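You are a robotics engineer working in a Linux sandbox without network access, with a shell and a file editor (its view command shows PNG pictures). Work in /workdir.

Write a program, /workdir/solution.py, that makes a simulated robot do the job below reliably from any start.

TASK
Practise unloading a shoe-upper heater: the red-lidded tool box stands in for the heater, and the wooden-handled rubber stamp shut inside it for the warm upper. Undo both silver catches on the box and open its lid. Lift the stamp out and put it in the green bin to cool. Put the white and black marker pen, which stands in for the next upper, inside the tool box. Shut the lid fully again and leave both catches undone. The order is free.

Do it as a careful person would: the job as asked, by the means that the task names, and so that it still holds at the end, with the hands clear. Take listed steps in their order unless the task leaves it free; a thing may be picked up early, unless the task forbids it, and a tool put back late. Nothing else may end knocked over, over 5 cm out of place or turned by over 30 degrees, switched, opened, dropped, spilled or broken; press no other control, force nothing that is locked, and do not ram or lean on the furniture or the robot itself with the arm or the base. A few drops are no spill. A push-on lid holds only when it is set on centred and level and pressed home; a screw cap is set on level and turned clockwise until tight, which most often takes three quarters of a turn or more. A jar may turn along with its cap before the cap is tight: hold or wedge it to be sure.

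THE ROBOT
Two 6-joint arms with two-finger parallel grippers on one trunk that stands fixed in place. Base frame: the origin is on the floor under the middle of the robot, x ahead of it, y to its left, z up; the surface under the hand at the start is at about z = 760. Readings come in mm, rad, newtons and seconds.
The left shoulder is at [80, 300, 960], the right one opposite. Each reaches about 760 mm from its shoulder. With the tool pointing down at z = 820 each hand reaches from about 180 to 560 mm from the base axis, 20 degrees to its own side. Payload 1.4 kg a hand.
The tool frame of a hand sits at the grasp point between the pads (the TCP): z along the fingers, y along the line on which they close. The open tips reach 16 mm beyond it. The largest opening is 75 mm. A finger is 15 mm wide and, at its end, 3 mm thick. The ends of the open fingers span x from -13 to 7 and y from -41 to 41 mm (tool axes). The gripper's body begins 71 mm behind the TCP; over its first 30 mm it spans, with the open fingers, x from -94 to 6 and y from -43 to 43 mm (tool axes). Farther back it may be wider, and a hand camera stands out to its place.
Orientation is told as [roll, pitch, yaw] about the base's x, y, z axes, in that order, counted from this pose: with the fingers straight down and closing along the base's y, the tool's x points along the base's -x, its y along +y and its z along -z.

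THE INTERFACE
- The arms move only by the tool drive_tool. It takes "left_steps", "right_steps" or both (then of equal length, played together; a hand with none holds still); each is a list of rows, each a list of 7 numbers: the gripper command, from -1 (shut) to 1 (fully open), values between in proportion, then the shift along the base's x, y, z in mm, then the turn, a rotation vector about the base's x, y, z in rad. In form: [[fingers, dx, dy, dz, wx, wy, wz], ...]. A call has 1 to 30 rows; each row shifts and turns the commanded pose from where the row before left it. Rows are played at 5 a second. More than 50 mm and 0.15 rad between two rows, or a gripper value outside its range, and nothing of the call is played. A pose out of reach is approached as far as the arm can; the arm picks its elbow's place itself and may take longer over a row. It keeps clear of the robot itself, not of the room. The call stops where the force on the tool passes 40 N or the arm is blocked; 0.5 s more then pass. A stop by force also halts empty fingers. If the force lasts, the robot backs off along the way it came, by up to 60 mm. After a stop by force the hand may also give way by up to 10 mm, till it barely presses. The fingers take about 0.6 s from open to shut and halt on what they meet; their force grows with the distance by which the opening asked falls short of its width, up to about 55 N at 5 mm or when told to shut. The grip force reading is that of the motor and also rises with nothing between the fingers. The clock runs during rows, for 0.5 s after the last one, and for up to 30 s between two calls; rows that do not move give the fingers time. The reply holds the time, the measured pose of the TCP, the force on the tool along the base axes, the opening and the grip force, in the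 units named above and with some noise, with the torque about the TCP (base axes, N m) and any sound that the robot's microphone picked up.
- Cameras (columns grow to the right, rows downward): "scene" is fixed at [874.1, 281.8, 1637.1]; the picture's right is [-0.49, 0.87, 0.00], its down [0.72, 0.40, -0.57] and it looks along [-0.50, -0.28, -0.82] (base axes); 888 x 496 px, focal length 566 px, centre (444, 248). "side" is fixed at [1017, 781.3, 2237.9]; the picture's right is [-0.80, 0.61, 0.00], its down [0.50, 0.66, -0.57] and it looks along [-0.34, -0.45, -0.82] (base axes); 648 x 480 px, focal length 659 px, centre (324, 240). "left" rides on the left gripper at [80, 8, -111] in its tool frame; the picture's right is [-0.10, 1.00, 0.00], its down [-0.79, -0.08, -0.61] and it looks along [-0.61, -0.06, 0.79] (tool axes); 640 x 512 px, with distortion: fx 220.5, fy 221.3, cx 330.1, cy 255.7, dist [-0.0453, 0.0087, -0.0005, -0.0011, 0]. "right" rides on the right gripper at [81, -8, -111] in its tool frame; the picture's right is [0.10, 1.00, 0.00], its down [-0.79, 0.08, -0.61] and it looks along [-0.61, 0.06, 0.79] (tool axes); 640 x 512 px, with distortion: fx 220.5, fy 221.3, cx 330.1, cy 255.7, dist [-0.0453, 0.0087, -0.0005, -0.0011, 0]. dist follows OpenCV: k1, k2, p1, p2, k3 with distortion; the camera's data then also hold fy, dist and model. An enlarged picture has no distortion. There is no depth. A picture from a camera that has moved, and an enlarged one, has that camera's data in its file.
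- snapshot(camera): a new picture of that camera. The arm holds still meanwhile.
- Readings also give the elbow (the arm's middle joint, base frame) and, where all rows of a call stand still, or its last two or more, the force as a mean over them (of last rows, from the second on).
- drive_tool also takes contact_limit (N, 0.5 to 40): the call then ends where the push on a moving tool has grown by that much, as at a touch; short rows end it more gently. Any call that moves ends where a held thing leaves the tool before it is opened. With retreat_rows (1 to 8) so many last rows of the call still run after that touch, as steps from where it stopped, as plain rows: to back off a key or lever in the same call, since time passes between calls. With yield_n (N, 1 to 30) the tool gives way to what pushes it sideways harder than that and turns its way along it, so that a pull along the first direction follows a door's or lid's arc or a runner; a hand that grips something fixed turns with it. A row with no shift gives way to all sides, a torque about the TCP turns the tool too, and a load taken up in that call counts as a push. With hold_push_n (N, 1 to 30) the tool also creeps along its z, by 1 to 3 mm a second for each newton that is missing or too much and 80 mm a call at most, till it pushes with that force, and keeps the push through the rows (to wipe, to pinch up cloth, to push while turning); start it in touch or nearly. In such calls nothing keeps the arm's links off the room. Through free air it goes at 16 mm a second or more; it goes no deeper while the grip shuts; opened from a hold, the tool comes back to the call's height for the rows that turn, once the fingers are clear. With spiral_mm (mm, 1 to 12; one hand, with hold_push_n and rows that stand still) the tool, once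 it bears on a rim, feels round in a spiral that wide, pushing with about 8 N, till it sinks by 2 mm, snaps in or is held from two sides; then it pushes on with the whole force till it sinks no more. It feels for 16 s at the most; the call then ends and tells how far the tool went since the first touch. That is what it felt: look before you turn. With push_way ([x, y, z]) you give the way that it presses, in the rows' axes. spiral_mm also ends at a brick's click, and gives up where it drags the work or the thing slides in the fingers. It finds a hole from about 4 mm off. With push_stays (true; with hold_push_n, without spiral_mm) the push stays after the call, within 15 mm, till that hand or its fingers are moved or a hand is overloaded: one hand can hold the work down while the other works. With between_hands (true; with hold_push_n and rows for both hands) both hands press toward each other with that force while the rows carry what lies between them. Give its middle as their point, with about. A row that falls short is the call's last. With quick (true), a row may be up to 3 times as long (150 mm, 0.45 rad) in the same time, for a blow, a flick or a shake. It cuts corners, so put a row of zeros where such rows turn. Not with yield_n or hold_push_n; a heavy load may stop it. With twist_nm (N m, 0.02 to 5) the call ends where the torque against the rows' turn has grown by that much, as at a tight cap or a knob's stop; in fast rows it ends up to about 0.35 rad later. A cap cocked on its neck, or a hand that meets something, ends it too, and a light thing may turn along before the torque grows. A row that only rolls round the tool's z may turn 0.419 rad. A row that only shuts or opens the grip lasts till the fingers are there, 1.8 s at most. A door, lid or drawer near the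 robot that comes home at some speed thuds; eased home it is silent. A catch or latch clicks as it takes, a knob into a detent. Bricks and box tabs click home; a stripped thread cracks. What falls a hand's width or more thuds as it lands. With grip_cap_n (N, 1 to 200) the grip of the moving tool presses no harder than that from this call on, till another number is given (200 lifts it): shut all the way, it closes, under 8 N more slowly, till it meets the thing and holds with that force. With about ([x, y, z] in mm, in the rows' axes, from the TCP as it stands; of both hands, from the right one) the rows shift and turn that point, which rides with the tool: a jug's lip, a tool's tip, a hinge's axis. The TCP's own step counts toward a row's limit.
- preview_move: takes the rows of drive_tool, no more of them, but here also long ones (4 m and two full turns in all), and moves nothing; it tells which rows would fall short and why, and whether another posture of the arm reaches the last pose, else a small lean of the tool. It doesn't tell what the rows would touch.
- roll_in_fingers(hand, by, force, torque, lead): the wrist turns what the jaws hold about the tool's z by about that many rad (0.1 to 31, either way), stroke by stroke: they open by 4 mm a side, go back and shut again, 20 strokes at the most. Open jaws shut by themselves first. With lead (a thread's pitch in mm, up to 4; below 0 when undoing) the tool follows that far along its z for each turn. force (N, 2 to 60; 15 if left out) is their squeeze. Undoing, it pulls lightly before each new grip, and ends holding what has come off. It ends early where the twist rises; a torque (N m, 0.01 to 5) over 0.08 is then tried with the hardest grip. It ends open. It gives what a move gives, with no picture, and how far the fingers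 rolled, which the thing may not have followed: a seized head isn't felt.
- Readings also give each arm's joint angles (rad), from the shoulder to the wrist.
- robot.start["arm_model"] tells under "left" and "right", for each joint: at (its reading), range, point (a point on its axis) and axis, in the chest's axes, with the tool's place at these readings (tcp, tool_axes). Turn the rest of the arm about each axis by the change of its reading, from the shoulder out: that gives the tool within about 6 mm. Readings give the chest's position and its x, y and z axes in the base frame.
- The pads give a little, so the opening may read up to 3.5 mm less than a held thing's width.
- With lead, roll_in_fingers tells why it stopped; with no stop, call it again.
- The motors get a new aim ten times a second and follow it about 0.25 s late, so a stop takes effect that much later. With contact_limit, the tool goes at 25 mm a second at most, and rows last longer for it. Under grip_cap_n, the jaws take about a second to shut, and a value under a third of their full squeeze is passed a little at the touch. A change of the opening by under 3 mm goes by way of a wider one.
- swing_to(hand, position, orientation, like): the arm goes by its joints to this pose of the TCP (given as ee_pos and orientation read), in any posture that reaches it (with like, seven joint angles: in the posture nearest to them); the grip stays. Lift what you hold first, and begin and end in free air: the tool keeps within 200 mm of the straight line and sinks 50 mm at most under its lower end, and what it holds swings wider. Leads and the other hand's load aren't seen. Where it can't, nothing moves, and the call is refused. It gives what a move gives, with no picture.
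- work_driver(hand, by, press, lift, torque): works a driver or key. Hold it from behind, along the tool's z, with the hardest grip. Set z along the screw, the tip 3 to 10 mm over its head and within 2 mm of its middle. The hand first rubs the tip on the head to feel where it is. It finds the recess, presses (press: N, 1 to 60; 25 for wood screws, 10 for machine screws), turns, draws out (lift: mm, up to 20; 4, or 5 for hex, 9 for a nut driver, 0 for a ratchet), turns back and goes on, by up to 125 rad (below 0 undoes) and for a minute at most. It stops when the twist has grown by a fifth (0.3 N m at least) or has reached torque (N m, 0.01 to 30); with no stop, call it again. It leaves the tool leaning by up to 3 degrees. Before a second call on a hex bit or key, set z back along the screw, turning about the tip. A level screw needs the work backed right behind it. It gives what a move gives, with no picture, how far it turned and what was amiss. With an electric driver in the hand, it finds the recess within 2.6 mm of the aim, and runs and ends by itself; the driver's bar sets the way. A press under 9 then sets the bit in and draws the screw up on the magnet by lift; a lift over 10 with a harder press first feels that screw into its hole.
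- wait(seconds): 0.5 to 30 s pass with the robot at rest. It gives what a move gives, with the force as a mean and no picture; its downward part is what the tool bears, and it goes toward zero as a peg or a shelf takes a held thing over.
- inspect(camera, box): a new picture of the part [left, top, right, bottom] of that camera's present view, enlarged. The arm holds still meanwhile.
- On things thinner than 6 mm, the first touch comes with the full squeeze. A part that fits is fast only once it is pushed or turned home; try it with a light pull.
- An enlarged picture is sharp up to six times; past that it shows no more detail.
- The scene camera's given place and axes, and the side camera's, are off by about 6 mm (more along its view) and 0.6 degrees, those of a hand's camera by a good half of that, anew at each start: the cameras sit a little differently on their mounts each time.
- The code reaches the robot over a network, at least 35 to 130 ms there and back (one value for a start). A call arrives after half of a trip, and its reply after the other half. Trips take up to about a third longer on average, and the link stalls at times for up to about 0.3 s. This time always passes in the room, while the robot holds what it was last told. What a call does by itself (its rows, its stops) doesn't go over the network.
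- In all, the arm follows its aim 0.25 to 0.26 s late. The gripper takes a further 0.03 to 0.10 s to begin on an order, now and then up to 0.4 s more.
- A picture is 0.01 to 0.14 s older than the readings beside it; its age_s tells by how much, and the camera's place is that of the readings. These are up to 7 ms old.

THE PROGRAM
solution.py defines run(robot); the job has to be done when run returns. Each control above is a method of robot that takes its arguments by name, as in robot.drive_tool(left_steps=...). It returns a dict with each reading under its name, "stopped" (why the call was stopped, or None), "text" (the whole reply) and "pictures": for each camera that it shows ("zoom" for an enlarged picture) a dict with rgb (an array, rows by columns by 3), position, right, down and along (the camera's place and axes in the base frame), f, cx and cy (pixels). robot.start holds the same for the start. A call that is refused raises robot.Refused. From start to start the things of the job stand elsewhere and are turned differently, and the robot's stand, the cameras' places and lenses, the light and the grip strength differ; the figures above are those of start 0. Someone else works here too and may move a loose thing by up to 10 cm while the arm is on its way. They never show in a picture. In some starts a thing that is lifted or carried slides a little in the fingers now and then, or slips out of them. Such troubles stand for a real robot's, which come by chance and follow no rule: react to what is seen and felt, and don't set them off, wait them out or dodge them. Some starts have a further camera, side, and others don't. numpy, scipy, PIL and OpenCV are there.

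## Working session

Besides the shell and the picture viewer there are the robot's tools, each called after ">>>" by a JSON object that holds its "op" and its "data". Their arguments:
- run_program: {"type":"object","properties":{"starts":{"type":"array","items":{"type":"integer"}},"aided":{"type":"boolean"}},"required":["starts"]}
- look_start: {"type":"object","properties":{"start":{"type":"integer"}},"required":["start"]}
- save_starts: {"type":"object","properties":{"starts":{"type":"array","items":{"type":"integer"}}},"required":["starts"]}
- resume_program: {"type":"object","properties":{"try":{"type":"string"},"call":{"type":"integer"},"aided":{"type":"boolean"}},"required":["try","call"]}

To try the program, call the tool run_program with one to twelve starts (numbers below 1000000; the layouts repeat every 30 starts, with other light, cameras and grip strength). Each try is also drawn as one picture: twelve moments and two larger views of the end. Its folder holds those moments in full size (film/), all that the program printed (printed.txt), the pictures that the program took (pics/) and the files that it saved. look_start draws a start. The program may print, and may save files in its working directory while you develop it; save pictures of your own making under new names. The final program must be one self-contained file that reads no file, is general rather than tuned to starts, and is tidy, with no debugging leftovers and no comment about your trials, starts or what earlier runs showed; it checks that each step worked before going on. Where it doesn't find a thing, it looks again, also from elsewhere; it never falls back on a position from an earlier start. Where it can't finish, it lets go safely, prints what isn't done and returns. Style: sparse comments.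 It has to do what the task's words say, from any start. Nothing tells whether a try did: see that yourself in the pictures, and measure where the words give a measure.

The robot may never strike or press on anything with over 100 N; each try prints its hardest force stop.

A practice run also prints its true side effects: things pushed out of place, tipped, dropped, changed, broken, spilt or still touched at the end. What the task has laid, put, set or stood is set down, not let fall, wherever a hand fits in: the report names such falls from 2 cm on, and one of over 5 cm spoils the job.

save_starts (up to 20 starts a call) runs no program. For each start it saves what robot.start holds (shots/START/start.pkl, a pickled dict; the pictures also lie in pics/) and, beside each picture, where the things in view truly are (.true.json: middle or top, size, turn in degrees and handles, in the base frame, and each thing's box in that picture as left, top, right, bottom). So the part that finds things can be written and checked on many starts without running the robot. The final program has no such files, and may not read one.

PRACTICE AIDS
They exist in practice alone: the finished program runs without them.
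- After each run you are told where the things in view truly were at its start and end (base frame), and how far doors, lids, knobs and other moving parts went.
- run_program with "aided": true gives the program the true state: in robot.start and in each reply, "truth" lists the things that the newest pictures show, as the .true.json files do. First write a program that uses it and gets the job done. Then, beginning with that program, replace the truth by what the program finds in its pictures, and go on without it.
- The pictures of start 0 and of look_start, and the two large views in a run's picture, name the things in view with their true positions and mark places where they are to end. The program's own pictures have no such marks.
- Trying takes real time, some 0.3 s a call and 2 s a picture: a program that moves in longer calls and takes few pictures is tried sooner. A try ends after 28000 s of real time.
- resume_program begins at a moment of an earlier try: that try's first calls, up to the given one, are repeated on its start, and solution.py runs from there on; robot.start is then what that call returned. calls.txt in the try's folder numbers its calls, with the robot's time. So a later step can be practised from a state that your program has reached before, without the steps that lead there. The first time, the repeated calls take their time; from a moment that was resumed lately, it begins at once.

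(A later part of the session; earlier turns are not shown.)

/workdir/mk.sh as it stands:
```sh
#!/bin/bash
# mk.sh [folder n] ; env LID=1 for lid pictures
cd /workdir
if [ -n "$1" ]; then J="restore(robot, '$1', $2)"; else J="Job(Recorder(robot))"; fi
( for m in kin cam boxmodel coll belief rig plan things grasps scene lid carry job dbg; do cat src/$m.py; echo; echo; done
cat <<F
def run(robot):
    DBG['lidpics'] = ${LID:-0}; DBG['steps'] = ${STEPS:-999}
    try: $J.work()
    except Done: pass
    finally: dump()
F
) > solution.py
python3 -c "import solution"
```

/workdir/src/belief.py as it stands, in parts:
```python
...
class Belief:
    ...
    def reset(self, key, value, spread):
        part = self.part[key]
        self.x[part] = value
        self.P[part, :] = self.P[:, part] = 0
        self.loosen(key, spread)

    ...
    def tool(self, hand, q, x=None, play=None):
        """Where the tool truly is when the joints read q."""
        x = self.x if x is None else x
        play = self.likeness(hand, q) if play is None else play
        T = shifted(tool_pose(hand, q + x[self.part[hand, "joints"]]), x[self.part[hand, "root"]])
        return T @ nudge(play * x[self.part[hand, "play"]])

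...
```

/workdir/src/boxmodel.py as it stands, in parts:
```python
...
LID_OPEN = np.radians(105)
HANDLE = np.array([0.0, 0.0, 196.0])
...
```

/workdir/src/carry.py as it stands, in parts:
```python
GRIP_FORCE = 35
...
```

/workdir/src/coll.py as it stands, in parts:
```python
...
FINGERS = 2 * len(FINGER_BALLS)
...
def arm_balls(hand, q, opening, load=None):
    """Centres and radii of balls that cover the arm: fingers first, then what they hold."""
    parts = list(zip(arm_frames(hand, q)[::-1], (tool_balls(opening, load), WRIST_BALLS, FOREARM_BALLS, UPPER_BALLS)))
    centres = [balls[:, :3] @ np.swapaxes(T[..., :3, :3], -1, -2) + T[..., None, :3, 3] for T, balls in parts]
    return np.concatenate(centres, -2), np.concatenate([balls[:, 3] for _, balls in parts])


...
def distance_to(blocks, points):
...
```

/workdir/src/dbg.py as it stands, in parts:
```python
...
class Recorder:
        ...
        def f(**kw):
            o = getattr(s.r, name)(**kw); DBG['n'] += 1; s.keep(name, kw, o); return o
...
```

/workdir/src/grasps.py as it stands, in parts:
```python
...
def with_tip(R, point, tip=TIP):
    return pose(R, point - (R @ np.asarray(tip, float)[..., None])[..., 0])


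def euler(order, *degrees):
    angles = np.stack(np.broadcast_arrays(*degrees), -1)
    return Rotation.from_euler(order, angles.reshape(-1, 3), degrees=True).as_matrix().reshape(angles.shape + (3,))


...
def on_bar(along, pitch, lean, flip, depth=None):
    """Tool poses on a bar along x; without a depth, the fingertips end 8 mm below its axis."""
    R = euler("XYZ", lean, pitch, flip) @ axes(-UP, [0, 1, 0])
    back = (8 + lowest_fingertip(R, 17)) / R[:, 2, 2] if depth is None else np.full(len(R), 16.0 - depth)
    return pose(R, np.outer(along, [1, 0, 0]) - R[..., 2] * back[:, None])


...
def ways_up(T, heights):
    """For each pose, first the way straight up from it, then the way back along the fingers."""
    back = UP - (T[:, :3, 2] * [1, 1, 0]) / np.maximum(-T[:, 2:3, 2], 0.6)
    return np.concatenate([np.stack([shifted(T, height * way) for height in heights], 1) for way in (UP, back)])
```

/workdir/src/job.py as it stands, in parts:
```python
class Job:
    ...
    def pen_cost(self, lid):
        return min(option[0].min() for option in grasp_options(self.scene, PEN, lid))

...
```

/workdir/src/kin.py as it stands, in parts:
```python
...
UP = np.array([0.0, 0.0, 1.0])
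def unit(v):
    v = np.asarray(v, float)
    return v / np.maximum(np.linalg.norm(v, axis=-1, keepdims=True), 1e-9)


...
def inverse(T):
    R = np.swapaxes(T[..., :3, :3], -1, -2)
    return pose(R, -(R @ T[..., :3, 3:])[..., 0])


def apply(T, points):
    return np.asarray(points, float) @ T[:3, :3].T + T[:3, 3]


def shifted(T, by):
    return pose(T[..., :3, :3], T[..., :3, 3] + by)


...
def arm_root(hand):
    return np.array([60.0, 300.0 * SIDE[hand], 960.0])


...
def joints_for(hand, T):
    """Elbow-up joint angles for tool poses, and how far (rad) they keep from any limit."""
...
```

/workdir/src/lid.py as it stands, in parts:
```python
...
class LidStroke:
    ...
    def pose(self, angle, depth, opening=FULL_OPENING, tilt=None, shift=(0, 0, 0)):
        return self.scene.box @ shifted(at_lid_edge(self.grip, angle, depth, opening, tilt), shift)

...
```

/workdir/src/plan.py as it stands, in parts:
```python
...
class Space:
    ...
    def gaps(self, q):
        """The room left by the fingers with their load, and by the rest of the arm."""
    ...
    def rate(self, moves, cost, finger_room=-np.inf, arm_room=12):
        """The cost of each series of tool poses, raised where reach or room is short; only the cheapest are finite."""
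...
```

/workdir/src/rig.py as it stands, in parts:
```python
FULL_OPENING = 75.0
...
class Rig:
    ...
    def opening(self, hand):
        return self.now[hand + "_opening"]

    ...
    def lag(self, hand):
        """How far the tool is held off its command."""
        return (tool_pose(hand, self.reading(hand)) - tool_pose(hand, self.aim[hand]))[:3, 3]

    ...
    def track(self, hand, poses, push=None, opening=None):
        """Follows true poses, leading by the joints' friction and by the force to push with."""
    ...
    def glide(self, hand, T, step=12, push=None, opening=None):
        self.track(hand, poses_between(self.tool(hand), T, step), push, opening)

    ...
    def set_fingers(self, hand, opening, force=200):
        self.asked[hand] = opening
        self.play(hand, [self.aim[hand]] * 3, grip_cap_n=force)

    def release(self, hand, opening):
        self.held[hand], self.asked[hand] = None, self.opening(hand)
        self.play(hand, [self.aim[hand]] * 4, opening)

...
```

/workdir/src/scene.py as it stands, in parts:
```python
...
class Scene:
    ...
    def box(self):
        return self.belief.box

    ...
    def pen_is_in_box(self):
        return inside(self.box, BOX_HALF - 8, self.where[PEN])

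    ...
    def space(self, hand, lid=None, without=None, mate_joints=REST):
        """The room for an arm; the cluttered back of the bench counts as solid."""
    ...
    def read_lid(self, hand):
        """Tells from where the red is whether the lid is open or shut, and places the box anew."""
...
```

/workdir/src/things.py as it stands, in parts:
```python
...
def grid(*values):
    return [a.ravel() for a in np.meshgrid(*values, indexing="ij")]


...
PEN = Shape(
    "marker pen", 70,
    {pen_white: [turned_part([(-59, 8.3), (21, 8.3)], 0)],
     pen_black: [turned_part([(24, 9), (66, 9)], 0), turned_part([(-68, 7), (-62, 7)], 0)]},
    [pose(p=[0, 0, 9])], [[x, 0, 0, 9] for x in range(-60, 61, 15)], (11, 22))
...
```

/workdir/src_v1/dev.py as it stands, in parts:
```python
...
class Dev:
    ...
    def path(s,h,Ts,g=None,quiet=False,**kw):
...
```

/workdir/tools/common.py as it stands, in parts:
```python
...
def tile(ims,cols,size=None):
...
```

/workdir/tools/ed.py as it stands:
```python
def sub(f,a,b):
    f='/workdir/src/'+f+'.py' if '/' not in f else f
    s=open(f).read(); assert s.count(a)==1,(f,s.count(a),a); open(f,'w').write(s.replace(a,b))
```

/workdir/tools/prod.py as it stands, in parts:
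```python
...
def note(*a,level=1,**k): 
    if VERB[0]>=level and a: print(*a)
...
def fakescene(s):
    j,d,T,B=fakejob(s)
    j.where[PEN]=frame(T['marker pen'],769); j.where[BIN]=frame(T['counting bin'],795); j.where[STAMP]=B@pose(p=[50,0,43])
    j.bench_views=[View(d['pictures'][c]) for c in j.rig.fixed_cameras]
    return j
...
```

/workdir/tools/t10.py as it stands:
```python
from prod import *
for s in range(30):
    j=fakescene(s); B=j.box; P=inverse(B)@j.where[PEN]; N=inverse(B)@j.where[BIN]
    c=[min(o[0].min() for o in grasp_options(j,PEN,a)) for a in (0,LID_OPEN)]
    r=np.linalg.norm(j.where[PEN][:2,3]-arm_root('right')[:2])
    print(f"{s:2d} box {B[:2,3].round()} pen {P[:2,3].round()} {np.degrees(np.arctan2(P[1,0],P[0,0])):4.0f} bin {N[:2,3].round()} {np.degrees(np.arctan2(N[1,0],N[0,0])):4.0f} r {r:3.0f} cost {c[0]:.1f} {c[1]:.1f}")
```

>>> {"op": "run_program", "data": {"starts": [27,15,16,17,18,20], "aided": true}}

```text
start 27: the program ran to its end; ended at 718 s after 487 calls; force stops 0; side effects: none; picture: runs/034_start27/film.png
truly, at the start (base frame, mm): left tool box catch middle [450.0, 162.0, 880.0], turned to 0.1 degrees (shut 0.0, open 80.0); right tool box catch middle [450.0, -62.0, 880.0], turned to 0.1 degrees (shut 0.0, open 80.0); tool box lid middle [563.0, 50.0, 927.0], turned to -0.0 degrees (shut 0.0, open 105.0); counting bin middle [486.0, -267.0, 795.0], turned -129.0 degrees; marker pen middle [735.0, -92.0, 769.0], turned -125.0 degrees; tool box middle [562.0, 50.0, 821.0], turned -90.0 degrees; paper packing slip middle [462.0, -435.0, 760.0], its own corners [[407.0, -363.0, 761.0], [412.0, -511.0, 760.0], [517.0, -507.0, 760.0], [512.0, -359.0, 761.0]], 100% lying open; ink pad middle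 [770.0, -350.0, 768.0], turned -90.0 degrees; washer middle [633.0, 464.0, 772.0], turned -119.0 degrees; washer middle [667.0, 449.0, 770.0], turned -127.0 degrees; washer middle [659.0, 472.0, 772.0], turned 106.0 degrees; washer middle [644.0, 508.0, 770.0], turned -50.0 degrees; washer middle [691.0, 417.0, 771.0], turned 115.0 degrees; washer middle [671.0, 504.0, 770.0], turned 23.0 degrees; washer middle [655.0, 531.0, 771.0], turned 153.0 degrees; washer middle [698.0, 444.0, 768.0], turned -146.0 degrees
truly, at the end (base frame, mm): left tool box catch middle [425.0, 163.0, 854.0], turned to 80.0 degrees (shut 0.0, open 80.0); right tool box catch middle [420.0, -61.0, 854.0], turned to 80.0 degrees (shut 0.0, open 80.0); tool box lid middle [548.0, 48.0, 927.0], turned to -0.0 degrees (shut 0.0, open 105.0); rubber stamp middle [486.0, -266.0, 803.0], turned -54.0 degrees; counting bin middle [486.0, -267.0, 795.0], turned -129.0 degrees; tool box middle [548.0, 48.0, 821.0], turned -91.0 degrees; paper packing slip middle [462.0, -435.0, 760.0], its own corners [[407.0, -363.0, 761.0], [412.0, -511.0, 760.0], [517.0, -507.0, 760.0], [512.0, -359.0, 761.0]], 100% lying open
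truly, parts that move: left tool box catch turns from 0 (shut) to 80 (open) degrees: 0.1 at the start, 0 to 80 on the way, 80 at the end; right tool box catch turns from 0 (shut) to 80 (open) degrees: 0.1 at the start, 0 to 80 on the way, 80 at the end; tool box lid turns from 0 (shut) to 105 (open) degrees: -0 at the start, -0 to 105 on the way, -0 at the end; battery fan vanes turns from 0 (shut) to 180 (open) degrees: 0 at the start, 0 to 0 on the way, 0 at the end; battery fan speed dial turns from 0 (shut) to 120 (open) degrees: 0 at the start, 0 to 0 on the way, 0 at the end
While laying the marker pen within reach: the left arm was stopped: stopped in row 6 (left hand): the held thing left the tool; the commanded pose is now the measured one.
While laying the marker pen within reach: the marker pen can't be grasped where it lies.
While laying the marker pen within reach: the marker pen can't be grasped where it lies.
While laying the marker pen within reach: the marker pen can't be grasped where it lies.
While laying the marker pen within reach: the marker pen can't be grasped where it lies.
Not done: laying the marker pen within reach.
While putting the marker pen in the tool box: the marker pen can't be grasped where it lies.
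While putting the marker pen in the tool box: the marker pen can't be grasped where it lies.
While putting the marker pen in the tool box: the marker pen can't be grasped where it lies.

start 15: the program ran to its end; ended at 326 s after 220 calls; force stops 0; side effects: none; picture: runs/034_start15/film.png
truly, at the start (base frame, mm): left tool box catch middle [610.0, 185.0, 880.0], turned to 0.1 degrees (shut 0.0, open 80.0); right tool box catch middle [451.0, 27.0, 880.0], turned to 0.1 degrees (shut 0.0, open 80.0); tool box lid middle [610.0, 26.0, 927.0], turned to -0.0 degrees (shut 0.0, open 105.0); rubber stamp middle [576.0, -11.0, 803.0], turned -135.0 degrees; counting bin middle [315.0, -126.0, 795.0], turned 156.0 degrees; marker pen middle [590.0, -262.0, 769.0], turned 70.0 degrees; tool box middle [610.0, 27.0, 821.0], turned -135.0 degrees; ink pad middle [474.0, -403.0, 768.0], turned -135.0 degrees; paper packing slip middle [196.0, -245.0, 760.0], its own corners [[208.0, -155.0, 761.0], [107.0, -264.0, 760.0], [184.0, -335.0, 760.0], [285.0, -227.0, 761.0]], 100% lying open; battery fan speed dial middle [617.0, -504.0, 807.0], turned to 0.0 degrees (shut 0.0, open 120.0); battery fan middle [611.0, -574.0, 959.0], turned 175.0 degrees; battery fan vanes middle [615.0, -533.0, 1025.0], turned to 0.0 degrees (shut 0.0, open 180.0); reject bin middle [767.0, -449.0, 805.0], turned -135.0 degrees; rusty small nut middle [764.0, -474.0, 769.0], turned -90.0 degrees; small washer middle [823.0, -338.0, 765.0], turned -113.0 degrees
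truly, at the end (base frame, mm): left tool box catch middle [597.0, 197.0, 854.0], turned to 80.0 degrees (shut 0.0, open 80.0); right tool box catch middle [437.0, 40.0, 854.0], turned to 80.0 degrees (shut 0.0, open 80.0); tool box lid middle [605.0, 29.0, 927.0], turned to -0.0 degrees (shut 0.0, open 105.0); rubber stamp middle [311.0, -124.0, 803.0], turned -139.0 degrees; counting bin middle [315.0, -126.0, 795.0], turned 156.0 degrees; tool box middle [605.0, 29.0, 821.0], turned -135.0 degrees; battery fan vanes middle [615.0, -533.0, 1025.0], turned to 0.0 degrees (shut 0.0, open 180.0); ink pad middle [474.0, -403.0, 768.0], turned -135.0 degrees; paper packing slip middle [196.0, -245.0, 760.0], its own corners [[208.0, -155.0, 761.0], [107.0, -264.0, 760.0], [184.0, -335.0, 760.0], [285.0, -227.0, 761.0]], 100% lying open; battery fan middle [611.0, -574.0, 959.0], turned 175.0 degrees; battery fan speed dial middle [617.0, -504.0, 807.0], turned to 0.0 degrees (shut 0.0, open 120.0)
truly, parts that move: left tool box catch turns from 0 (shut) to 80 (open) degrees: 0.1 at the start, 0 to 80 on the way, 80 at the end; right tool box catch turns from 0 (shut) to 80 (open) degrees: 0.1 at the start, 0 to 80 on the way, 80 at the end; tool box lid turns from 0 (shut) to 105 (open) degrees: -0 at the start, -0 to 105 on the way, -0 at the end; battery fan speed dial turns from 0 (shut) to 120 (open) degrees: 0 at the start, 0 to 0 on the way, 0 at the end; battery fan vanes turns from 0 (shut) to 180 (open) degrees: 0 at the start, 0 to 0 on the way, 0 at the end

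start 16: the program ran to its end; ended at 323 s after 220 calls; force stops 0; side effects: none; picture: runs/034_start16/film.png
truly, at the start (base frame, mm): left tool box catch middle [539.0, 185.0, 880.0], turned to 0.1 degrees (shut 0.0, open 80.0); right tool box catch middle [381.0, 27.0, 880.0], turned to 0.1 degrees (shut 0.0, open 80.0); tool box lid middle [539.0, 26.0, 927.0], turned to -0.0 degrees (shut 0.0, open 105.0); counting bin middle [279.0, -191.0, 795.0], turned -132.0 degrees; marker pen middle [495.0, -296.0, 769.0], turned -112.0 degrees; tool box middle [539.0, 27.0, 821.0], turned -135.0 degrees; ink pad middle [403.0, -403.0, 768.0], turned -135.0 degrees; battery fan speed dial middle [547.0, -504.0, 807.0], turned to 0.0 degrees (shut 0.0, open 120.0); paper packing slip middle [125.0, -245.0, 760.0], its own corners [[137.0, -155.0, 761.0], [36.0, -264.0, 760.0], [113.0, -335.0, 760.0], [214.0, -227.0, 761.0]], 100% lying open; battery fan middle [541.0, -574.0, 959.0], turned 175.0 degrees; battery fan vanes middle [544.0, -533.0, 1025.0], turned to 0.0 degrees (shut 0.0, open 180.0); reject bin middle [697.0, -449.0, 805.0], turned -135.0 degrees; rusty small nut middle [693.0, -474.0, 769.0], turned -90.0 degrees; small washer middle [753.0, -338.0, 765.0], turned -113.0 degrees; small washer middle [772.0, -327.0, 766.0], turned -105.0 degrees; small washer middle [774.0, -306.0, 765.0], turned -88.0 degrees
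truly, at the end (base frame, mm): left tool box catch middle [526.0, 198.0, 854.0], turned to 80.0 degrees (shut 0.0, open 80.0); right tool box catch middle [368.0, 38.0, 854.0], turned to 80.0 degrees (shut 0.0, open 80.0); tool box lid middle [536.0, 30.0, 927.0], turned to -0.0 degrees (shut 0.0, open 105.0); rubber stamp middle [278.0, -192.0, 803.0], turned 141.0 degrees; counting bin middle [279.0, -191.0, 795.0], turned -132.0 degrees; tool box middle [536.0, 30.0, 821.0], turned -135.0 degrees; battery fan vanes middle [544.0, -533.0, 1025.0], turned to 0.0 degrees (shut 0.0, open 180.0); ink pad middle [403.0, -403.0, 768.0], turned -135.0 degrees; battery fan middle [541.0, -574.0, 959.0], turned 175.0 degrees; battery fan speed dial middle [547.0, -504.0, 807.0], turned to 0.0 degrees (shut 0.0, open 120.0); paper packing slip middle [125.0, -245.0, 760.0], its own corners [[137.0, -155.0, 761.0], [36.0, -264.0, 760.0], [113.0, -335.0, 760.0], [214.0, -227.0, 761.0]], 100% lying open
truly, parts that move: left tool box catch turns from 0 (shut) to 80 (open) degrees: 0.1 at the start, 0 to 80 on the way, 80 at the end; right tool box catch turns from 0 (shut) to 80 (open) degrees: 0.1 at the start, 0 to 80 on the way, 80 at the end; tool box lid turns from 0 (shut) to 105 (open) degrees: -0 at the start, -0 to 105 on the way, -0 at the end; battery fan speed dial turns from 0 (shut) to 120 (open) degrees: 0 at the start, 0 to 0 on the way, 0 at the end; battery fan vanes turns from 0 (shut) to 180 (open) degrees: 0 at the start, 0 to 0 on the way, 0 at the end

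start 17: the program ran to its end; ended at 315 s after 218 calls; force stops 0; side effects: none; picture: runs/034_start17/film.png
truly, at the start (base frame, mm): left tool box catch middle [574.0, 150.0, 880.0], turned to 0.1 degrees (shut 0.0, open 80.0); right tool box catch middle [416.0, -9.0, 880.0], turned to 0.1 degrees (shut 0.0, open 80.0); tool box lid middle [575.0, -9.0, 927.0], turned to -0.0 degrees (shut 0.0, open 105.0); counting bin middle [294.0, -153.0, 795.0], turned -120.0 degrees; marker pen middle [499.0, -320.0, 769.0], turned 167.0 degrees; tool box middle [575.0, -9.0, 821.0], turned -135.0 degrees; ink pad middle [438.0, -438.0, 768.0], turned -135.0 degrees; paper packing slip middle [161.0, -281.0, 760.0], its own corners [[173.0, -191.0, 761.0], [72.0, -299.0, 760.0], [148.0, -371.0, 760.0], [249.0, -262.0, 761.0]], 100% lying open; battery fan speed dial middle [582.0, -540.0, 807.0], turned to 0.0 degrees (shut 0.0, open 120.0); battery fan vanes middle [579.0, -568.0, 1025.0], turned to 0.0 degrees (shut 0.0, open 180.0); battery fan middle [576.0, -609.0, 959.0], turned 175.0 degrees; reject bin middle [732.0, -484.0, 805.0], turned -135.0 degrees; rusty small nut middle [728.0, -509.0, 769.0], turned -90.0 degrees; small washer middle [788.0, -373.0, 765.0], turned -113.0 degrees; small washer middle [807.0, -362.0, 766.0], turned -105.0 degrees; small washer middle [810.0, -341.0, 765.0], turned -88.0 degrees
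truly, at the end (base frame, mm): left tool box catch middle [561.0, 160.0, 854.0], turned to 80.0 degrees (shut 0.0, open 80.0); right tool box catch middle [403.0, 2.0, 854.0], turned to 80.0 degrees (shut 0.0, open 80.0); tool box lid middle [571.0, -8.0, 927.0], turned to -0.0 degrees (shut 0.0, open 105.0); rubber stamp middle [296.0, -152.0, 803.0], turned 136.0 degrees; counting bin middle [294.0, -153.0, 795.0], turned -120.0 degrees; tool box middle [570.0, -8.0, 821.0], turned -135.0 degrees; battery fan vanes middle [579.0, -568.0, 1025.0], turned to 0.0 degrees (shut 0.0, open 180.0); ink pad middle [438.0, -438.0, 768.0], turned -135.0 degrees; paper packing slip middle [161.0, -281.0, 760.0], its own corners [[173.0, -191.0, 761.0], [72.0, -299.0, 760.0], [148.0, -371.0, 760.0], [249.0, -262.0, 761.0]], 100% lying open; battery fan middle [576.0, -609.0, 959.0], turned 175.0 degrees; battery fan speed dial middle [582.0, -540.0, 807.0], turned to 0.0 degrees (shut 0.0, open 120.0)
truly, parts that move: left tool box catch turns from 0 (shut) to 80 (open) degrees: 0.1 at the start, 0 to 80 on the way, 80 at the end; right tool box catch turns from 0 (shut) to 80 (open) degrees: 0.1 at the start, 0 to 80 on the way, 80 at the end; tool box lid turns from 0 (shut) to 105 (open) degrees: -0 at the start, -0 to 105 on the way, -0 at the end; battery fan speed dial turns from 0 (shut) to 120 (open) degrees: 0 at the start, 0 to 0 on the way, 0 at the end; battery fan vanes turns from 0 (shut) to 180 (open) degrees: 0 at the start, 0 to 0 on the way, 0 at the end

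start 18: the program ran to its end; ended at 408 s after 260 calls; force stops 0; side effects: none; picture: runs/034_start18/film.png
truly, at the start (base frame, mm): left tool box catch middle [610.0, 256.0, 880.0], turned to 0.1 degrees (shut 0.0, open 80.0); right tool box catch middle [451.0, 97.0, 880.0], turned to 0.1 degrees (shut 0.0, open 80.0); tool box lid middle [610.0, 97.0, 927.0], turned to -0.0 degrees (shut 0.0, open 105.0); rubber stamp middle [576.0, 60.0, 803.0], turned -135.0 degrees; counting bin middle [348.0, -66.0, 795.0], turned -55.0 degrees; marker pen middle [642.0, -177.0, 769.0], turned 161.0 degrees; tool box middle [610.0, 97.0, 821.0], turned -135.0 degrees; ink pad middle [474.0, -332.0, 768.0], turned -135.0 degrees; paper packing slip middle [196.0, -175.0, 760.0], its own corners [[208.0, -85.0, 761.0], [107.0, -193.0, 760.0], [184.0, -265.0, 760.0], [285.0, -156.0, 761.0]], 100% lying open; battery fan speed dial middle [617.0, -433.0, 807.0], turned to 0.0 degrees (shut 0.0, open 120.0); battery fan middle [611.0, -503.0, 959.0], turned 175.0 degrees; battery fan vanes middle [615.0, -462.0, 1025.0], turned to 0.0 degrees (shut 0.0, open 180.0); reject bin middle [767.0, -378.0, 805.0], turned -135.0 degrees; rusty small nut middle [764.0, -403.0, 769.0], turned -90.0 degrees; small washer middle [814.0, -238.0, 765.0], turned -106.0 degrees; small washer middle [823.0, -267.0, 765.0], turned -113.0 degrees
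truly, at the end (base frame, mm): left tool box catch middle [593.0, 270.0, 854.0], turned to 80.0 degrees (shut 0.0, open 80.0); right tool box catch middle [434.0, 111.0, 854.0], turned to 80.0 degrees (shut 0.0, open 80.0); tool box lid middle [602.0, 102.0, 927.0], turned to -0.0 degrees (shut 0.0, open 105.0); rubber stamp middle [349.0, -66.0, 803.0], turned -166.0 degrees; counting bin middle [348.0, -66.0, 795.0], turned -55.0 degrees; tool box middle [602.0, 102.0, 821.0], turned -135.0 degrees; battery fan vanes middle [615.0, -462.0, 1025.0], turned to 0.0 degrees (shut 0.0, open 180.0); ink pad middle [474.0, -332.0, 768.0], turned -135.0 degrees; battery fan middle [611.0, -503.0, 959.0], turned 175.0 degrees; paper packing slip middle [196.0, -175.0, 760.0], its own corners [[208.0, -85.0, 761.0], [107.0, -193.0, 760.0], [184.0, -265.0, 760.0], [285.0, -156.0, 761.0]], 100% lying open; battery fan speed dial middle [617.0, -433.0, 807.0], turned to 0.0 degrees (shut 0.0, open 120.0)
truly, parts that move: left tool box catch turns from 0 (shut) to 80 (open) degrees: 0.1 at the start, 0.1 to 80 on the way, 80 at the end; right tool box catch turns from 0 (shut) to 80 (open) degrees: 0.1 at the start, 0 to 80 on the way, 80 at the end; tool box lid turns from 0 (shut) to 105 (open) degrees: -0 at the start, -0 to 105 on the way, -0 at the end; battery fan speed dial turns from 0 (shut) to 120 (open) degrees: 0 at the start, 0 to 0 on the way, 0 at the end; battery fan vanes turns from 0 (shut) to 180 (open) degrees: 0 at the start, 0 to 0 on the way, 0 at the end

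start 20: the program ran to its end; ended at 314 s after 220 calls; force stops 0; side effects: none; picture: runs/034_start20/film.png
truly, at the start (base frame, mm): left tool box catch middle [645.0, 291.0, 880.0], turned to 0.1 degrees (shut 0.0, open 80.0); right tool box catch middle [487.0, 133.0, 880.0], turned to 0.1 degrees (shut 0.0, open 80.0); tool box lid middle [646.0, 132.0, 927.0], turned to -0.0 degrees (shut 0.0, open 105.0); counting bin middle [394.0, -161.0, 795.0], turned 131.0 degrees; marker pen middle [600.0, -172.0, 769.0], turned -2.0 degrees; tool box middle [645.0, 133.0, 821.0], turned -135.0 degrees; ink pad middle [509.0, -297.0, 768.0], turned -135.0 degrees; paper packing slip middle [231.0, -139.0, 760.0], its own corners [[243.0, -49.0, 761.0], [142.0, -158.0, 760.0], [219.0, -229.0, 760.0], [320.0, -121.0, 761.0]], 100% lying open; battery fan speed dial middle [653.0, -398.0, 807.0], turned to 0.0 degrees (shut 0.0, open 120.0); battery fan middle [647.0, -468.0, 959.0], turned 175.0 degrees; battery fan vanes middle [650.0, -427.0, 1025.0], turned to 0.0 degrees (shut 0.0, open 180.0); reject bin middle [803.0, -343.0, 805.0], turned -135.0 degrees; rusty lock nut middle [817.0, -329.0, 770.0], turned -115.0 degrees
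truly, at the end (base frame, mm): left tool box catch middle [631.0, 306.0, 854.0], turned to 80.0 degrees (shut 0.0, open 80.0); right tool box catch middle [469.0, 151.0, 854.0], turned to 80.0 degrees (shut 0.0, open 80.0); tool box lid middle [637.0, 138.0, 927.0], turned to -0.0 degrees (shut 0.0, open 105.0); rubber stamp middle [403.0, -150.0, 803.0], turned -170.0 degrees; counting bin middle [393.0, -160.0, 795.0], turned 131.0 degrees; tool box middle [636.0, 138.0, 821.0], turned -136.0 degrees; battery fan vanes middle [650.0, -427.0, 1025.0], turned to 0.0 degrees (shut 0.0, open 180.0); ink pad middle [509.0, -297.0, 768.0], turned -135.0 degrees; battery fan middle [647.0, -468.0, 959.0], turned 175.0 degrees; paper packing slip middle [231.0, -139.0, 760.0], its own corners [[243.0, -49.0, 761.0], [142.0, -158.0, 760.0], [219.0, -229.0, 760.0], [320.0, -121.0, 761.0]], 100% lying open; battery fan speed dial middle [653.0, -398.0, 807.0], turned to 0.0 degrees (shut 0.0, open 120.0)
truly, parts that move: left tool box catch turns from 0 (shut) to 80 (open) degrees: 0.1 at the start, -0 to 80 on the way, 80 at the end; right tool box catch turns from 0 (shut) to 80 (open) degrees: 0.1 at the start, 0 to 80 on the way, 80 at the end; tool box lid turns from 0 (shut) to 105 (open) degrees: -0 at the start, -0 to 105 on the way, -0 at the end; battery fan speed dial turns from 0 (shut) to 120 (open) degrees: 0 at the start, 0 to 0 on the way, 0 at the end; battery fan vanes turns from 0 (shut) to 180 (open) degrees: 0 at the start, 0 to 0 on the way, 0 at the end
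```

```bash
cd /workdir && ./sm 34 "TROUBLE|heard|ajar|come_to|False" | cut -c1-420; ./nn 34.27 | grep -E "slide|slid|handle|stopped|place_box|marker pen|grasp|gripped|place |set down" | cut -c1-130 | grep -v "share" | head -70
```

```text
-- 034_start15
22 come_to_box 8 True;41 come_to_box 2 True;62 come_to_box 8 True;99 again green bin False;129 again marker pen False;158 again green bin False;161 again green bin False;174 again green bin False;200 heard thud;211 come_to_box 4 True;215 come_to_box 7 True;219 ajar -0.01;
-- 034_start16
22 come_to_box 8 True;42 come_to_box 3 True;65 come_to_box 8 True;102 again green bin False;106 again green bin False;159 again green bin False;162 again green bin False;175 again green bin False;211 come_to_box 4 True;215 come_to_box 4 True;219 ajar -0.01;
-- 034_start17
22 come_to_box 7 True;42 come_to_box 6 True;62 come_to_box 4 True;102 again green bin False;106 again green bin False;129 again green bin False;133 again green bin False;160 again green bin False;163 again green bin False;174 again green bin False;199 heard thud;209 come_to_box 5 True;213 come_to_box 4 True;217 ajar 0.07;
-- 034_start18
22 again green bin False;26 again green bin False;29 again green bin False;33 again green bin False;57 come_to_box 10 True;78 come_to_box 7 True;101 come_to_box 12 True;134 again green bin False;138 again green bin False;199 again green bin False;202 again green bin False;215 again green bin False;242 heard thud;251 come_to_box 2 True;255 come_to_box 2 True;259 ajar 0.04;
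-- 034_start20
22 come_to_box 8 True;43 come_to_box 10 True;64 come_to_box 6 True;100 again green bin False;104 again green bin False;135 again green bin False;139 again green bin False;163 again green bin False;166 again green bin False;177 again green bin False;202 heard thud;211 come_to_box 3 True;215 come_to_box 11 True;219 ajar -0.0;
-- 034_start27
22 come_to_box 4 True;25 TROUBLE the left arm was stopped: stopped in row 6 (left hand): the held;30 come_to_box 4 True;49 TROUBLE the marker pen can't be grasped where it lies;55 TROUBLE the marker pen can't be grasped where it lies;61 TROUBLE the marker pen can't be grasped where it lies;64 TROUBLE the marker pen can't be grasped where it lies;69 come_to_box 24 True;86 come_to_box 4 True;110 come_to_box 3 True;135 
18 survey marker pen [130.4 172.3 9] up 1.0 err [8.6 16.4 0] yaw -3
18 slide left 0 -20 20 180
24 handle 21.6 [-1.9 -0.9 -1.1]
25 stopped stopped in row 6 (left hand): the held thing left the tool; the commanded pose is now the measured one
25 TROUBLE the left arm was stopped: stopped in row 6 (left hand): the held thing left the tool; the commanded pose is now the mea
26 slide left 0 -20 20 180
37 handle 22.3 [5.3 2 4.8]
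38 slid 22.2 [6 -21.3 2.3] [-9.7 11.3 -0.3]
39 slid 22.2 [16.3 -18.4 9.1] [-5.5 5.5 0]
45 place_box [3, 3, 0.012] box [564.8 136.4] -90.6 true [558 131.8] -91.0 [0.0, 0.0, -0.0]
45 grasp right 16784 [-34.5 0 45.1] z [-5.2 5 -6.9] y [-2.6 -8.7 -4.2]
49 again marker pen [209.7 190.3 9] up 1.0 err [17.6 16.4 0] yaw -3
49 TROUBLE the marker pen can't be grasped where it lies
52 seek marker pen [214.2 184 9] up 1.0 err [11.5 12 0] yaw -0
52 grasp right 16784 [-34.5 0 45.1] z [-5.4 4.7 -6.9] y [-2.3 -8.8 -4.2]
55 again marker pen [208.8 189.2 9] up 1.0 err [16.9 17.4 0] yaw -0
55 TROUBLE the marker pen can't be grasped where it lies
58 seek marker pen [215.1 182.8 9] up 1.0 err [10.6 11.1 0] yaw -0
58 grasp right 16784 [-34.5 0 45.1] z [-5.4 4.7 -6.9] y [-2.3 -8.8 -4.2]
61 again marker pen [210.1 189 9] up 1.0 err [16.9 16 0] yaw -0
61 TROUBLE the marker pen can't be grasped where it lies
64 seek marker pen [214.3 184 9] up 1.0 err [12 11.8 0] yaw -0
64 TROUBLE the marker pen can't be grasped where it lies
64 slide left -45 -10 20 180
73 handle 22.3 [5.5 3.7 -1.4]
74 slid 22.4 [3 27.8 -3.9] [-3.5 -21.2 3]
75 slid 22.4 [7.7 37 -6.3] [-2.8 -18.8 3]
76 slid 22.4 [9.7 30 -4.7] [2.3 6.5 1]
82 place_box [3, 3, 0.012] box [569 51.6] -90.8 true [562 47.8] -91.0 [0.0, 0.0, -0.0]
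163 place_box [3, 3, 0.012] box [563.9 51.7] -89.9 true [556 48] -90.0 [80.0, 80.0, 105.0]
166 grasp right 7275 [-6 -7.9 22.6] z [-1.7 3 -9.4] y [-4.7 8.1 3.4]
170 grasp right 7275 [-6 -7.9 22.6] z [-1.7 3 -9.4] y [-4.7 8.1 3.4]
174 grasp right 7275 [-6 -7.9 22.6] z [-1.7 3 -9.4] y [-4.7 8.1 3.4]
185 gripped 29.7 [-0.4 0.4 1.1]
186 place [300.4 -66 43] z [-3.1 1.4 -9.4] y [-8.6 3.8 3.4]
189 place [313.9 -72.5 43] z [-3.1 1.4 -9.4] y [-8.6 3.8 3.4]
192 place [316.5 -73.2 43] z [-3.1 1.4 -9.4] y [-8.6 3.8 3.4]
195 set down [0.1 0.1 -0.9] [3.4 -0.5 9.8]
204 seek marker pen None
207 seek marker pen None
210 seek marker pen [134 182.4 9] up 1.0 err [11.8 10.1 0] yaw -0
232 place_box [3, 3, 0.012] box [559.9 53.2] -90.3 true [553 49] -90.0 [80.0, 80.0, 22.1]
246 place_box [3, 3, 0.012] box [559.4 53.5] -90.4 true [552 49] -90.0 [80.0, 80.0, -0.0]
246 slide left 0 -10 20 180
256 handle 22.1 [2.8 1.1 4.1]
257 slid 22.1 [1.7 -22.8 1.5] [-5.9 11.6 -0.4]
258 slid 22.1 [12.9 -27.7 7.8] [-3.9 8.5 0.5]
259 slid 22.1 [14.7 -27.5 11.9] [-0.5 -6.5 0.2]
265 place_box [3, 3, 0.012] box [561.4 142.9] -90.3 true [554 138] -90.0 [80.0, 80.0, -0.0]
265 grasp right 16783 [-34.5 0 45.1] z [-4.5 5.6 -6.9] y [-3.8 -8.2 -4.2]
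269 again marker pen [221.8 188.6 9] up 1.0 err [13.7 12 0] yaw -0
269 TROUBLE the marker pen can't be grasped where it lies
272 seek marker pen [226.1 185 9] up 1.0 err [10.2 7.7 0] yaw -0
272 grasp right 16784 [-34.5 0 45.1] z [-5.4 4.8 -6.9] y [-2.3 -8.8 -4.2]
275 again marker pen [224.7 186.4 9] up 1.0 err [11.6 9.1 0] yaw -0
275 grasp right 16784 [-34.5 0 45.1] z [-5.4 4.8 -6.9] y [-2.3 -8.8 -4.2]
279 again marker pen [223 187.4 9] up 1.0 err [12.6 10.8 0] yaw -0
279 TROUBLE the marker pen can't be grasped where it lies
283 seek marker pen [226.1 185 9] up 1.0 err [10.2 7.7 0] yaw -0
283 grasp right 16784 [-34.5 0 45.1] z [-5.4 4.8 -6.9] y [-2.3 -8.8 -4.2]
286 again marker pen [220.5 189.9 9] up 1.0 err [15.1 13.3 0] yaw -0
286 grasp right 16783 [-34.5 0 45.1] z [-4.5 5.6 -6.9] y [-3.8 -8.2 -4.2]
289 again marker pen [223.3 187.1 9] up 1.0 err [12.3 10.5 0] yaw -0
289 TROUBLE the marker pen can't be grasped where it lies
292 seek marker pen [226.1 185 9] up 1.0 err [10.2 7.7 0] yaw -0
292 grasp right 16784 [-34.5 0 45.1] z [-5.4 4.8 -6.9] y [-2.3 -8.8 -4.2]
295 again marker pen [223.3 187.8 9] up 1.0 err [13 10.5 0] yaw -0
295 grasp right 16783 [-34.5 0 45.1] z [-4.5 5.6 -6.9] y [-3.8 -8.2 -4.2]
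299 again marker pen [226.1 185 9] up 1.0 err [10.2 7.7 0] yaw -0
299 grasp right 16784 [-34.5 0 45.1] z [-5.4 4.8 -6.9] y [-2.3 -8.8 -4.2]
```

```bash
cd /workdir && ./nn 34.27 299 | grep -E "slide|slid|handle|stopped|marker pen|grasp|gripped|down \[|taken|ajar" | cut -c1-130 | grep -v "share" | head -40; cd tools; cat > t15.py <<'E'
from prod import *
j=fakescene(27); x0=j.belief.x[:3].copy(); R=j.box[:2,:2].copy()
j.belief.x[:3]=x0+[7,4,0]; j.home=j.box; j.belief.x[:3]+=[*R@[-85,-5],0]
T=j.where[PEN]=shifted(j.where[PEN],[15,14,0])
along, pitch, lean, flip, skew = grid([22,45,55], np.arange(-70, 71, 5), np.arange(-35, 36, 5),[0, 180], np.arange(-50, 51, 10))
hold, spot = on_bar(along, pitch, lean, flip), np.outer(along, [1, 0, 0])
G=T @ with_tip(euler("ZXZ", skew, 0, 0), spot, spot) @ hold
hand='right'
q,sl=joints_for(hand,G); ok=np.nonzero(sl>0.06)[0]; print(hand,len(ok))
sp=j.space(hand,0,PEN); sp.opening=42; sp.load=None
W=ways_up(G[ok],(8,32,90)); q,sl=joints_for(hand,W); f,a=sp.gaps(q); ok=np.tile(ok,2)
cost = ((np.abs(along) - 20) / 25) ** 2 + (pitch / 60) ** 2 + (lean / 13) ** 2 + (skew / 20) ** 2
for amin in (8,4,0,-5,-10,-15):
  m=(a.min(1)>amin)&(f.min(1)>-2)&(sl.min(1)>0.06)
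  for i in np.argsort(np.where(m,cost[ok],999))[:min(2,m.sum())]:
    k=ok[i]; c,r=arm_balls(hand,q[i,0],42); g=distance_to(sp.blocks,c)-r; b=FINGERS+g[FINGERS:].argmin()
    print(amin,'|',along[k],pitch[k],lean[k],flip[k],skew[k],f'cost {cost[k]:.1f}',sl[i].round(2),f[i].round(),a[i].round(), b-FINGERS, apply(inverse(j.home),c[b]).round(), r[b], g[b].round())
E
python3 t15.py
```

```text
299 again marker pen [226.1 185 9] up 1.0 err [10.2 7.7 0] yaw -0
299 grasp right 16784 [-34.5 0 45.1] z [-5.4 4.8 -6.9] y [-2.3 -8.8 -4.2]
305 down [-7.7 -3.9 -15]
306 gripped 19.3 [-1.1 -2.8 -1.9]
319 set down [0.8 -2.5 1.1] [5.9 -2.7 14]
325 again marker pen [361.9 193.7 9] up 1.0 err [19.1 8.8 0] yaw -1
325 slide left -45 -10 20 180
335 handle 22.3 [2.4 1.8 1.3]
336 slid 22.3 [2.3 23.8 -2.3] [-5.1 -17.2 1.4]
337 slid 22.3 [10 33.8 -3] [-4.4 -15.4 1.3]
338 slid 22.3 [9.2 27 -4.5] [5.3 10.5 -1]
386 grasp right 16740 [-34.5 0 41.9] z [-2.9 5.9 -7.5] y [-7.8 -6 -1.7]
390 again marker pen [263.6 195.5 9] up 1.0 err [22.1 11.8 0] yaw -1
390 grasp right 16740 [-34.5 0 41.9] z [-2.9 5.9 -7.5] y [-7.8 -6 -1.7]
394 again marker pen [262.2 198.9 9] up 1.0 err [25.5 13.2 0] yaw -0
394 grasp right 16754 [-34.5 0 43] z [-2.4 6.3 -7.4] y [-7.6 -6 -2.6]
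400 down [-0.7 -2.6 2.3]
401 gripped 19.3 [-1.5 -1 -0.3]
415 taken 16.0 19.3 [1.2 -0.6 -8.7] [1.5 -3.4 -1.7]
432 set down [2.9 -0.8 -0.7] [5.3 -1.2 4.7]
438 again marker pen [-41.1 11.5 13] up 1.0 err [5.9 -0.2 -1] yaw 1
486 ajar 0.01
right 1308
8 | 55 45 20 180 0 cost 4.9 [0.26 0.24 0.08] [ 6.  9. 12.] [11. 12. 21.] 2 [141.  84. 121.] 14.0 12.0
8 | 55 45 20 180 10 cost 5.1 [0.22 0.48 0.82] [ 6. 30. 69.] [11. 19. 47.] 20 [322.  63.  49.] 22.0 27.0
4 | 55 45 20 180 0 cost 4.9 [0.26 0.24 0.08] [ 6.  9. 12.] [11. 12. 21.] 2 [141.  84. 121.] 14.0 12.0
4 | 55 45 20 180 10 cost 5.1 [0.22 0.48 0.82] [ 6. 30. 69.] [11. 19. 47.] 20 [322.  63.  49.] 22.0 27.0
0 | 55 45 15 180 -20 cost 4.9 [0.33 0.59 0.99] [ 2. 11. 35.] [ 3.  3. 42.] 2 [132.  98. 127.] 14.0 3.0
0 | 55 45 20 180 0 cost 4.9 [0.26 0.24 0.08] [ 6.  9. 12.] [11. 12. 21.] 2 [141.  84. 121.] 14.0 12.0
-5 | 45 50 10 180 -10 cost 2.5 [0.28 0.57 0.98] [ 8. 32. 78.] [-3. -4. 33.] 20 [285.  30.  35.] 22.0 13.0
-5 | 45 50 5 180 -20 cost 2.8 [0.27 0.57 1.01] [ 9. 30. 69.] [-4.  4. 36.] 20 [263.  14.  34.] 22.0 12.0
-10 | 45 50 10 180 -10 cost 2.5 [0.28 0.57 0.98] [ 8. 32. 78.] [-3. -4. 33.] 20 [285.  30.  35.] 22.0 13.0
-10 | 45 50 5 180 -20 cost 2.8 [0.27 0.57 1.01] [ 9. 30. 69.] [-4.  4. 36.] 20 [263.  14.  34.] 22.0 12.0
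-15 | 45 50 10 180 -10 cost 2.5 [0.28 0.57 0.98] [ 8. 32. 78.] [-3. -4. 33.] 20 [285.  30.  35.] 22.0 13.0
-15 | 45 50 5 180 -20 cost 2.8 [0.27 0.57 1.01] [ 9. 30. 69.] [-4.  4. 36.] 20 [263.  14.  34.] 22.0 12.0
```

```bash
cd /workdir; for s in 15 16 17 18 20; do echo -- $s; ./nn 34.$s 150 | grep -E "stroke|half|carry', (2|1.2),|down tip|thud" | cut -c1-110; done
```

```text
-- 15
174 stroke right [155 90 30 20 72]
196 half 20.350729740213726 box [610.3 27.5] -134.9 true [606 27] -135.0 [80.0, 80.0, 20.8]
199 @ ('carry', 1.2, 5) tip [151.1 -97.9 129.6] depth 5 a 1.9 lag [-1.2 -8.3] 75.1 
200 heard thud
200 @ ('carry', 1.2, -7) tip [157.9 -106.4 132.4] depth 0 a 2.3 lag [0.3 -15.2] 75.1 
201 @ down tip [159 -106.4 111.7] depth 0 a -3.3 lag [0.1 5] 75.1 
-- 16
175 stroke left [0 90 0 10 80]
195 half 20.392592862238835 box [529.6 27.9] -134.9 true [538 29] -135.0 [80.0, 80.0, 21.1]
198 @ ('carry', 2, 5) tip [2.4 -92.1 135.9] depth 10 a 4.2 lag [0.1 -10.7] 74.8 
199 @ ('carry', 2, -7) tip [2.3 -107.2 129.3] depth 0 a 1.4 lag [-0.3 -20.4] 74.8 
200 @ down tip [4 -106.3 125.5] depth 0 a 0.4 lag [2.9 18.6] 74.8 
201 @ ('carry', 2, -14) tip [2.7 -114.5 134.5] depth 0 a 2.7 lag [-1.6 -16.6] 75.0 
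202 @ down tip [-0.3 -116.6 114.9] depth 0 a -2.4 lag [1.5 5.2] 74.9 
-- 17
174 stroke left [155 -90 0 -10 88]
195 half 20.46643429768449 box [566.2 -4.7] -135.0 true [572 -9] -135.0 [80.0, 80.0, 21.2]
198 @ ('carry', 1.2, 5) tip [153.6 -92.8 135.7] depth 9 a 4.0 lag [-3.2 -15.7] 74.8 
199 heard thud
199 @ ('carry', 1.2, -7) tip [153.6 -107.1 131.9] depth 0 a 2.1 lag [-3 -21.2] 74.7 
200 @ down tip [154.8 -111.5 111.4] depth 0 a -3.3 lag [1.3 5.7] 74.6 
-- 18
215 stroke left [0 -90 0 0 88]
237 half 21.745454454133522 box [601.4 97.7] -134.9 true [604 100] -135.0 [80.0, 80.0, 21.8]
240 @ ('carry', 2, 5) tip [-0.7 -94.1 136.8] depth 8 a 4.2 lag [-4.5 -17.7] 74.8 
241 @ ('carry', 2, -7) tip [1.3 -108.2 132.8] depth 0 a 2.3 lag [-4.5 -24.3] 74.8 
242 heard thud
242 @ down tip [2 -111.9 111.5] depth 0 a -3.3 lag [0.7 7.1] 74.8 
-- 20
177 stroke left [155 -90 0 0 80]
197 half 22.193562987014513 box [638 137.3] -136.2 true [636.4 136.3] -136.0 [80.0, 80.0, 23.0]
200 @ ('carry', 1.2, 5) tip [155.5 -94.6 133] depth 8 a 3.2 lag [-4.8 -18.6] 75.0 
201 @ ('carry', 1.2, -7) tip [156.2 -109.5 129.8] depth 0 a 1.5 lag [-5.3 -23.6] 75.0 
202 heard thud
202 @ down tip [155.8 -110.5 109.9] depth 0 a -3.7 lag [1.8 3.9] 75.0 
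```

```bash
cd /workdir && python3 - <<'E'
import sys; sys.path.insert(0,'/workdir/tools')
from ed import sub
sub('grasps','''    along, pitch, lean, flip, skew = grid([-45, -22, 0, 22, 45], np.arange(-50, 51, 10), np.arange(-25, 26, 5),
                                          [0, 180], np.arange(-30, 31, 10))''','''    along, pitch, lean, flip, skew = grid([-52, -42, -22, 0, 22, 42, 52], [*range(-50, 51, 10), -55, -45, 45, 55],
                                          np.arange(-25, 26, 5), [0, 180], np.arange(-30, 31, 10))''')
sub('carry','''    return space.rate(moves, np.tile(cost, 2) + np.minimum(away, 1.0), 1, 8)''','''    cost = np.tile(cost, 2) + np.minimum(away, 1.0)
    roomy = space.rate(moves, cost, 1, 8)
    return roomy if np.isfinite(roomy.min()) else space.rate(moves, cost, -2, 0) + CRAMPED''')
sub('carry','''STOPS_ABOVE = (0, 32, 90)
''','''STOPS_ABOVE = (0, 32, 90)
CRAMPED = 10.0
''')
sub('carry','''    keep = joints_for(hand, places @ inverse(held.in_tool))[1] > 0.15
''','''    cost = cost + np.maximum(np.linalg.norm(places[:, :2, 3] - arm_root(hand)[:2], axis=1) - 560, 0) / 50
    keep = joints_for(hand, places @ inverse(held.in_tool))[1] > 0.15
''')
sub('carry','''    rig.set_fingers(hand, 0, 20)
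    in_tool = inverse(rig.tool(hand)) @ scene.box
    note("handle", rig.opening(hand), rig.lag(hand))
    for force in (2.5, 4, 6):
        way = (goal - rig.tool(hand) @ in_tool)[:3, 3] * [1, 1, 0]
        if np.linalg.norm(way) < 8 or rig.opening(hand) < 10:
            break
        rig.glide(hand, goal @ inverse(in_tool), 8, force * unit(way))
        note("slid", rig.opening(hand), rig.lag(hand), (goal - rig.tool(hand) @ in_tool)[:3, 3])
    box = rig.tool(hand) @ in_tool @ pose(p=HANDLE)
    scene.belief.reset("box", [*box[:2, 3], np.arctan2(box[1, 0], box[0, 0])], [8, 8, 0.04])
    rig.track(hand, [rig.tool(hand)])
    rig.release(hand, FULL_OPENING)
    rig.glide(hand, shifted(rig.tool(hand), 45 * UP))
    scene.read_lid(hand)
''','''    rig.set_fingers(hand, 0, GRIP_FORCE)
    in_tool = inverse(rig.tool(hand)) @ scene.box
    note("handle", rig.opening(hand), rig.lag(hand))
    try:
        for force in (3, 4.5, 6):
            way = (goal - rig.tool(hand) @ in_tool)[:3] @ [*HANDLE, 1] * [1, 1, 0]
            if np.linalg.norm(way) < 10 or rig.opening(hand) < 10:
                break
            rig.glide(hand, goal @ inverse(in_tool), 8, force * unit(way))
            note("slid", rig.opening(hand), rig.lag(hand), (goal - rig.tool(hand) @ in_tool)[:3, 3])
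    finally:
        box = rig.tool(hand) @ in_tool @ pose(p=HANDLE)
        scene.belief.reset("box", [*box[:2, 3], np.arctan2(box[1, 0], box[0, 0])], [12, 12, 0.04])
        rig.track(hand, [rig.tool(hand)])
        rig.release(hand, FULL_OPENING)
        rig.glide(hand, shifted(rig.tool(hand), 45 * UP))
        scene.read_lid(hand)
''')
sub('job','''        elif scene.lid_is_open or scene.pen_is_in_box() or self.pen_cost(LID_OPEN) < self.pen_cost(0) + 2:
            return True
        elif np.isinf(self.pen_cost(0)) and not scene.box_is_aside:''','''        elif scene.lid_is_open or scene.pen_is_in_box() or self.pen_cost(LID_OPEN) < min(self.pen_cost(0) + 2, CRAMPED):
            return True
        elif self.pen_cost(0) > CRAMPED and not scene.box_is_aside:''')
sub('job','''np.isinf(self.pen_cost(LID_OPEN)) and not''','''self.pen_cost(LID_OPEN) > CRAMPED and not''')
E
./mk.sh; cd tools; time python3 t10.py | cut -c1-3,75-
```

```text
 0 7 3.1
 1 4 9.9
 2 3 5.0
 3 0 2.2
 4 5.8 5.8
 5 3 1.3
 6 0 1.0
 7 8 2.6
 8 1 3.5
 9 0 1.0
10 1 5.4
11 0 1.5
12 2 2.2
13 0 2.9
14 3 2.5
15 2.0 3.0
16 4 2.1
17 0 1.3
18 9 7.2
19 7 4.5
20 7 2.5
21 0 1.4
22 3 2.2
23 0 1.8
24 1 1.9
25 2 1.3
26 5 1.3
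27 f inf
28 6 5.9
29 5 2.6
real	0m31.802s
user	0m54.285s
sys	0m0.797s
```

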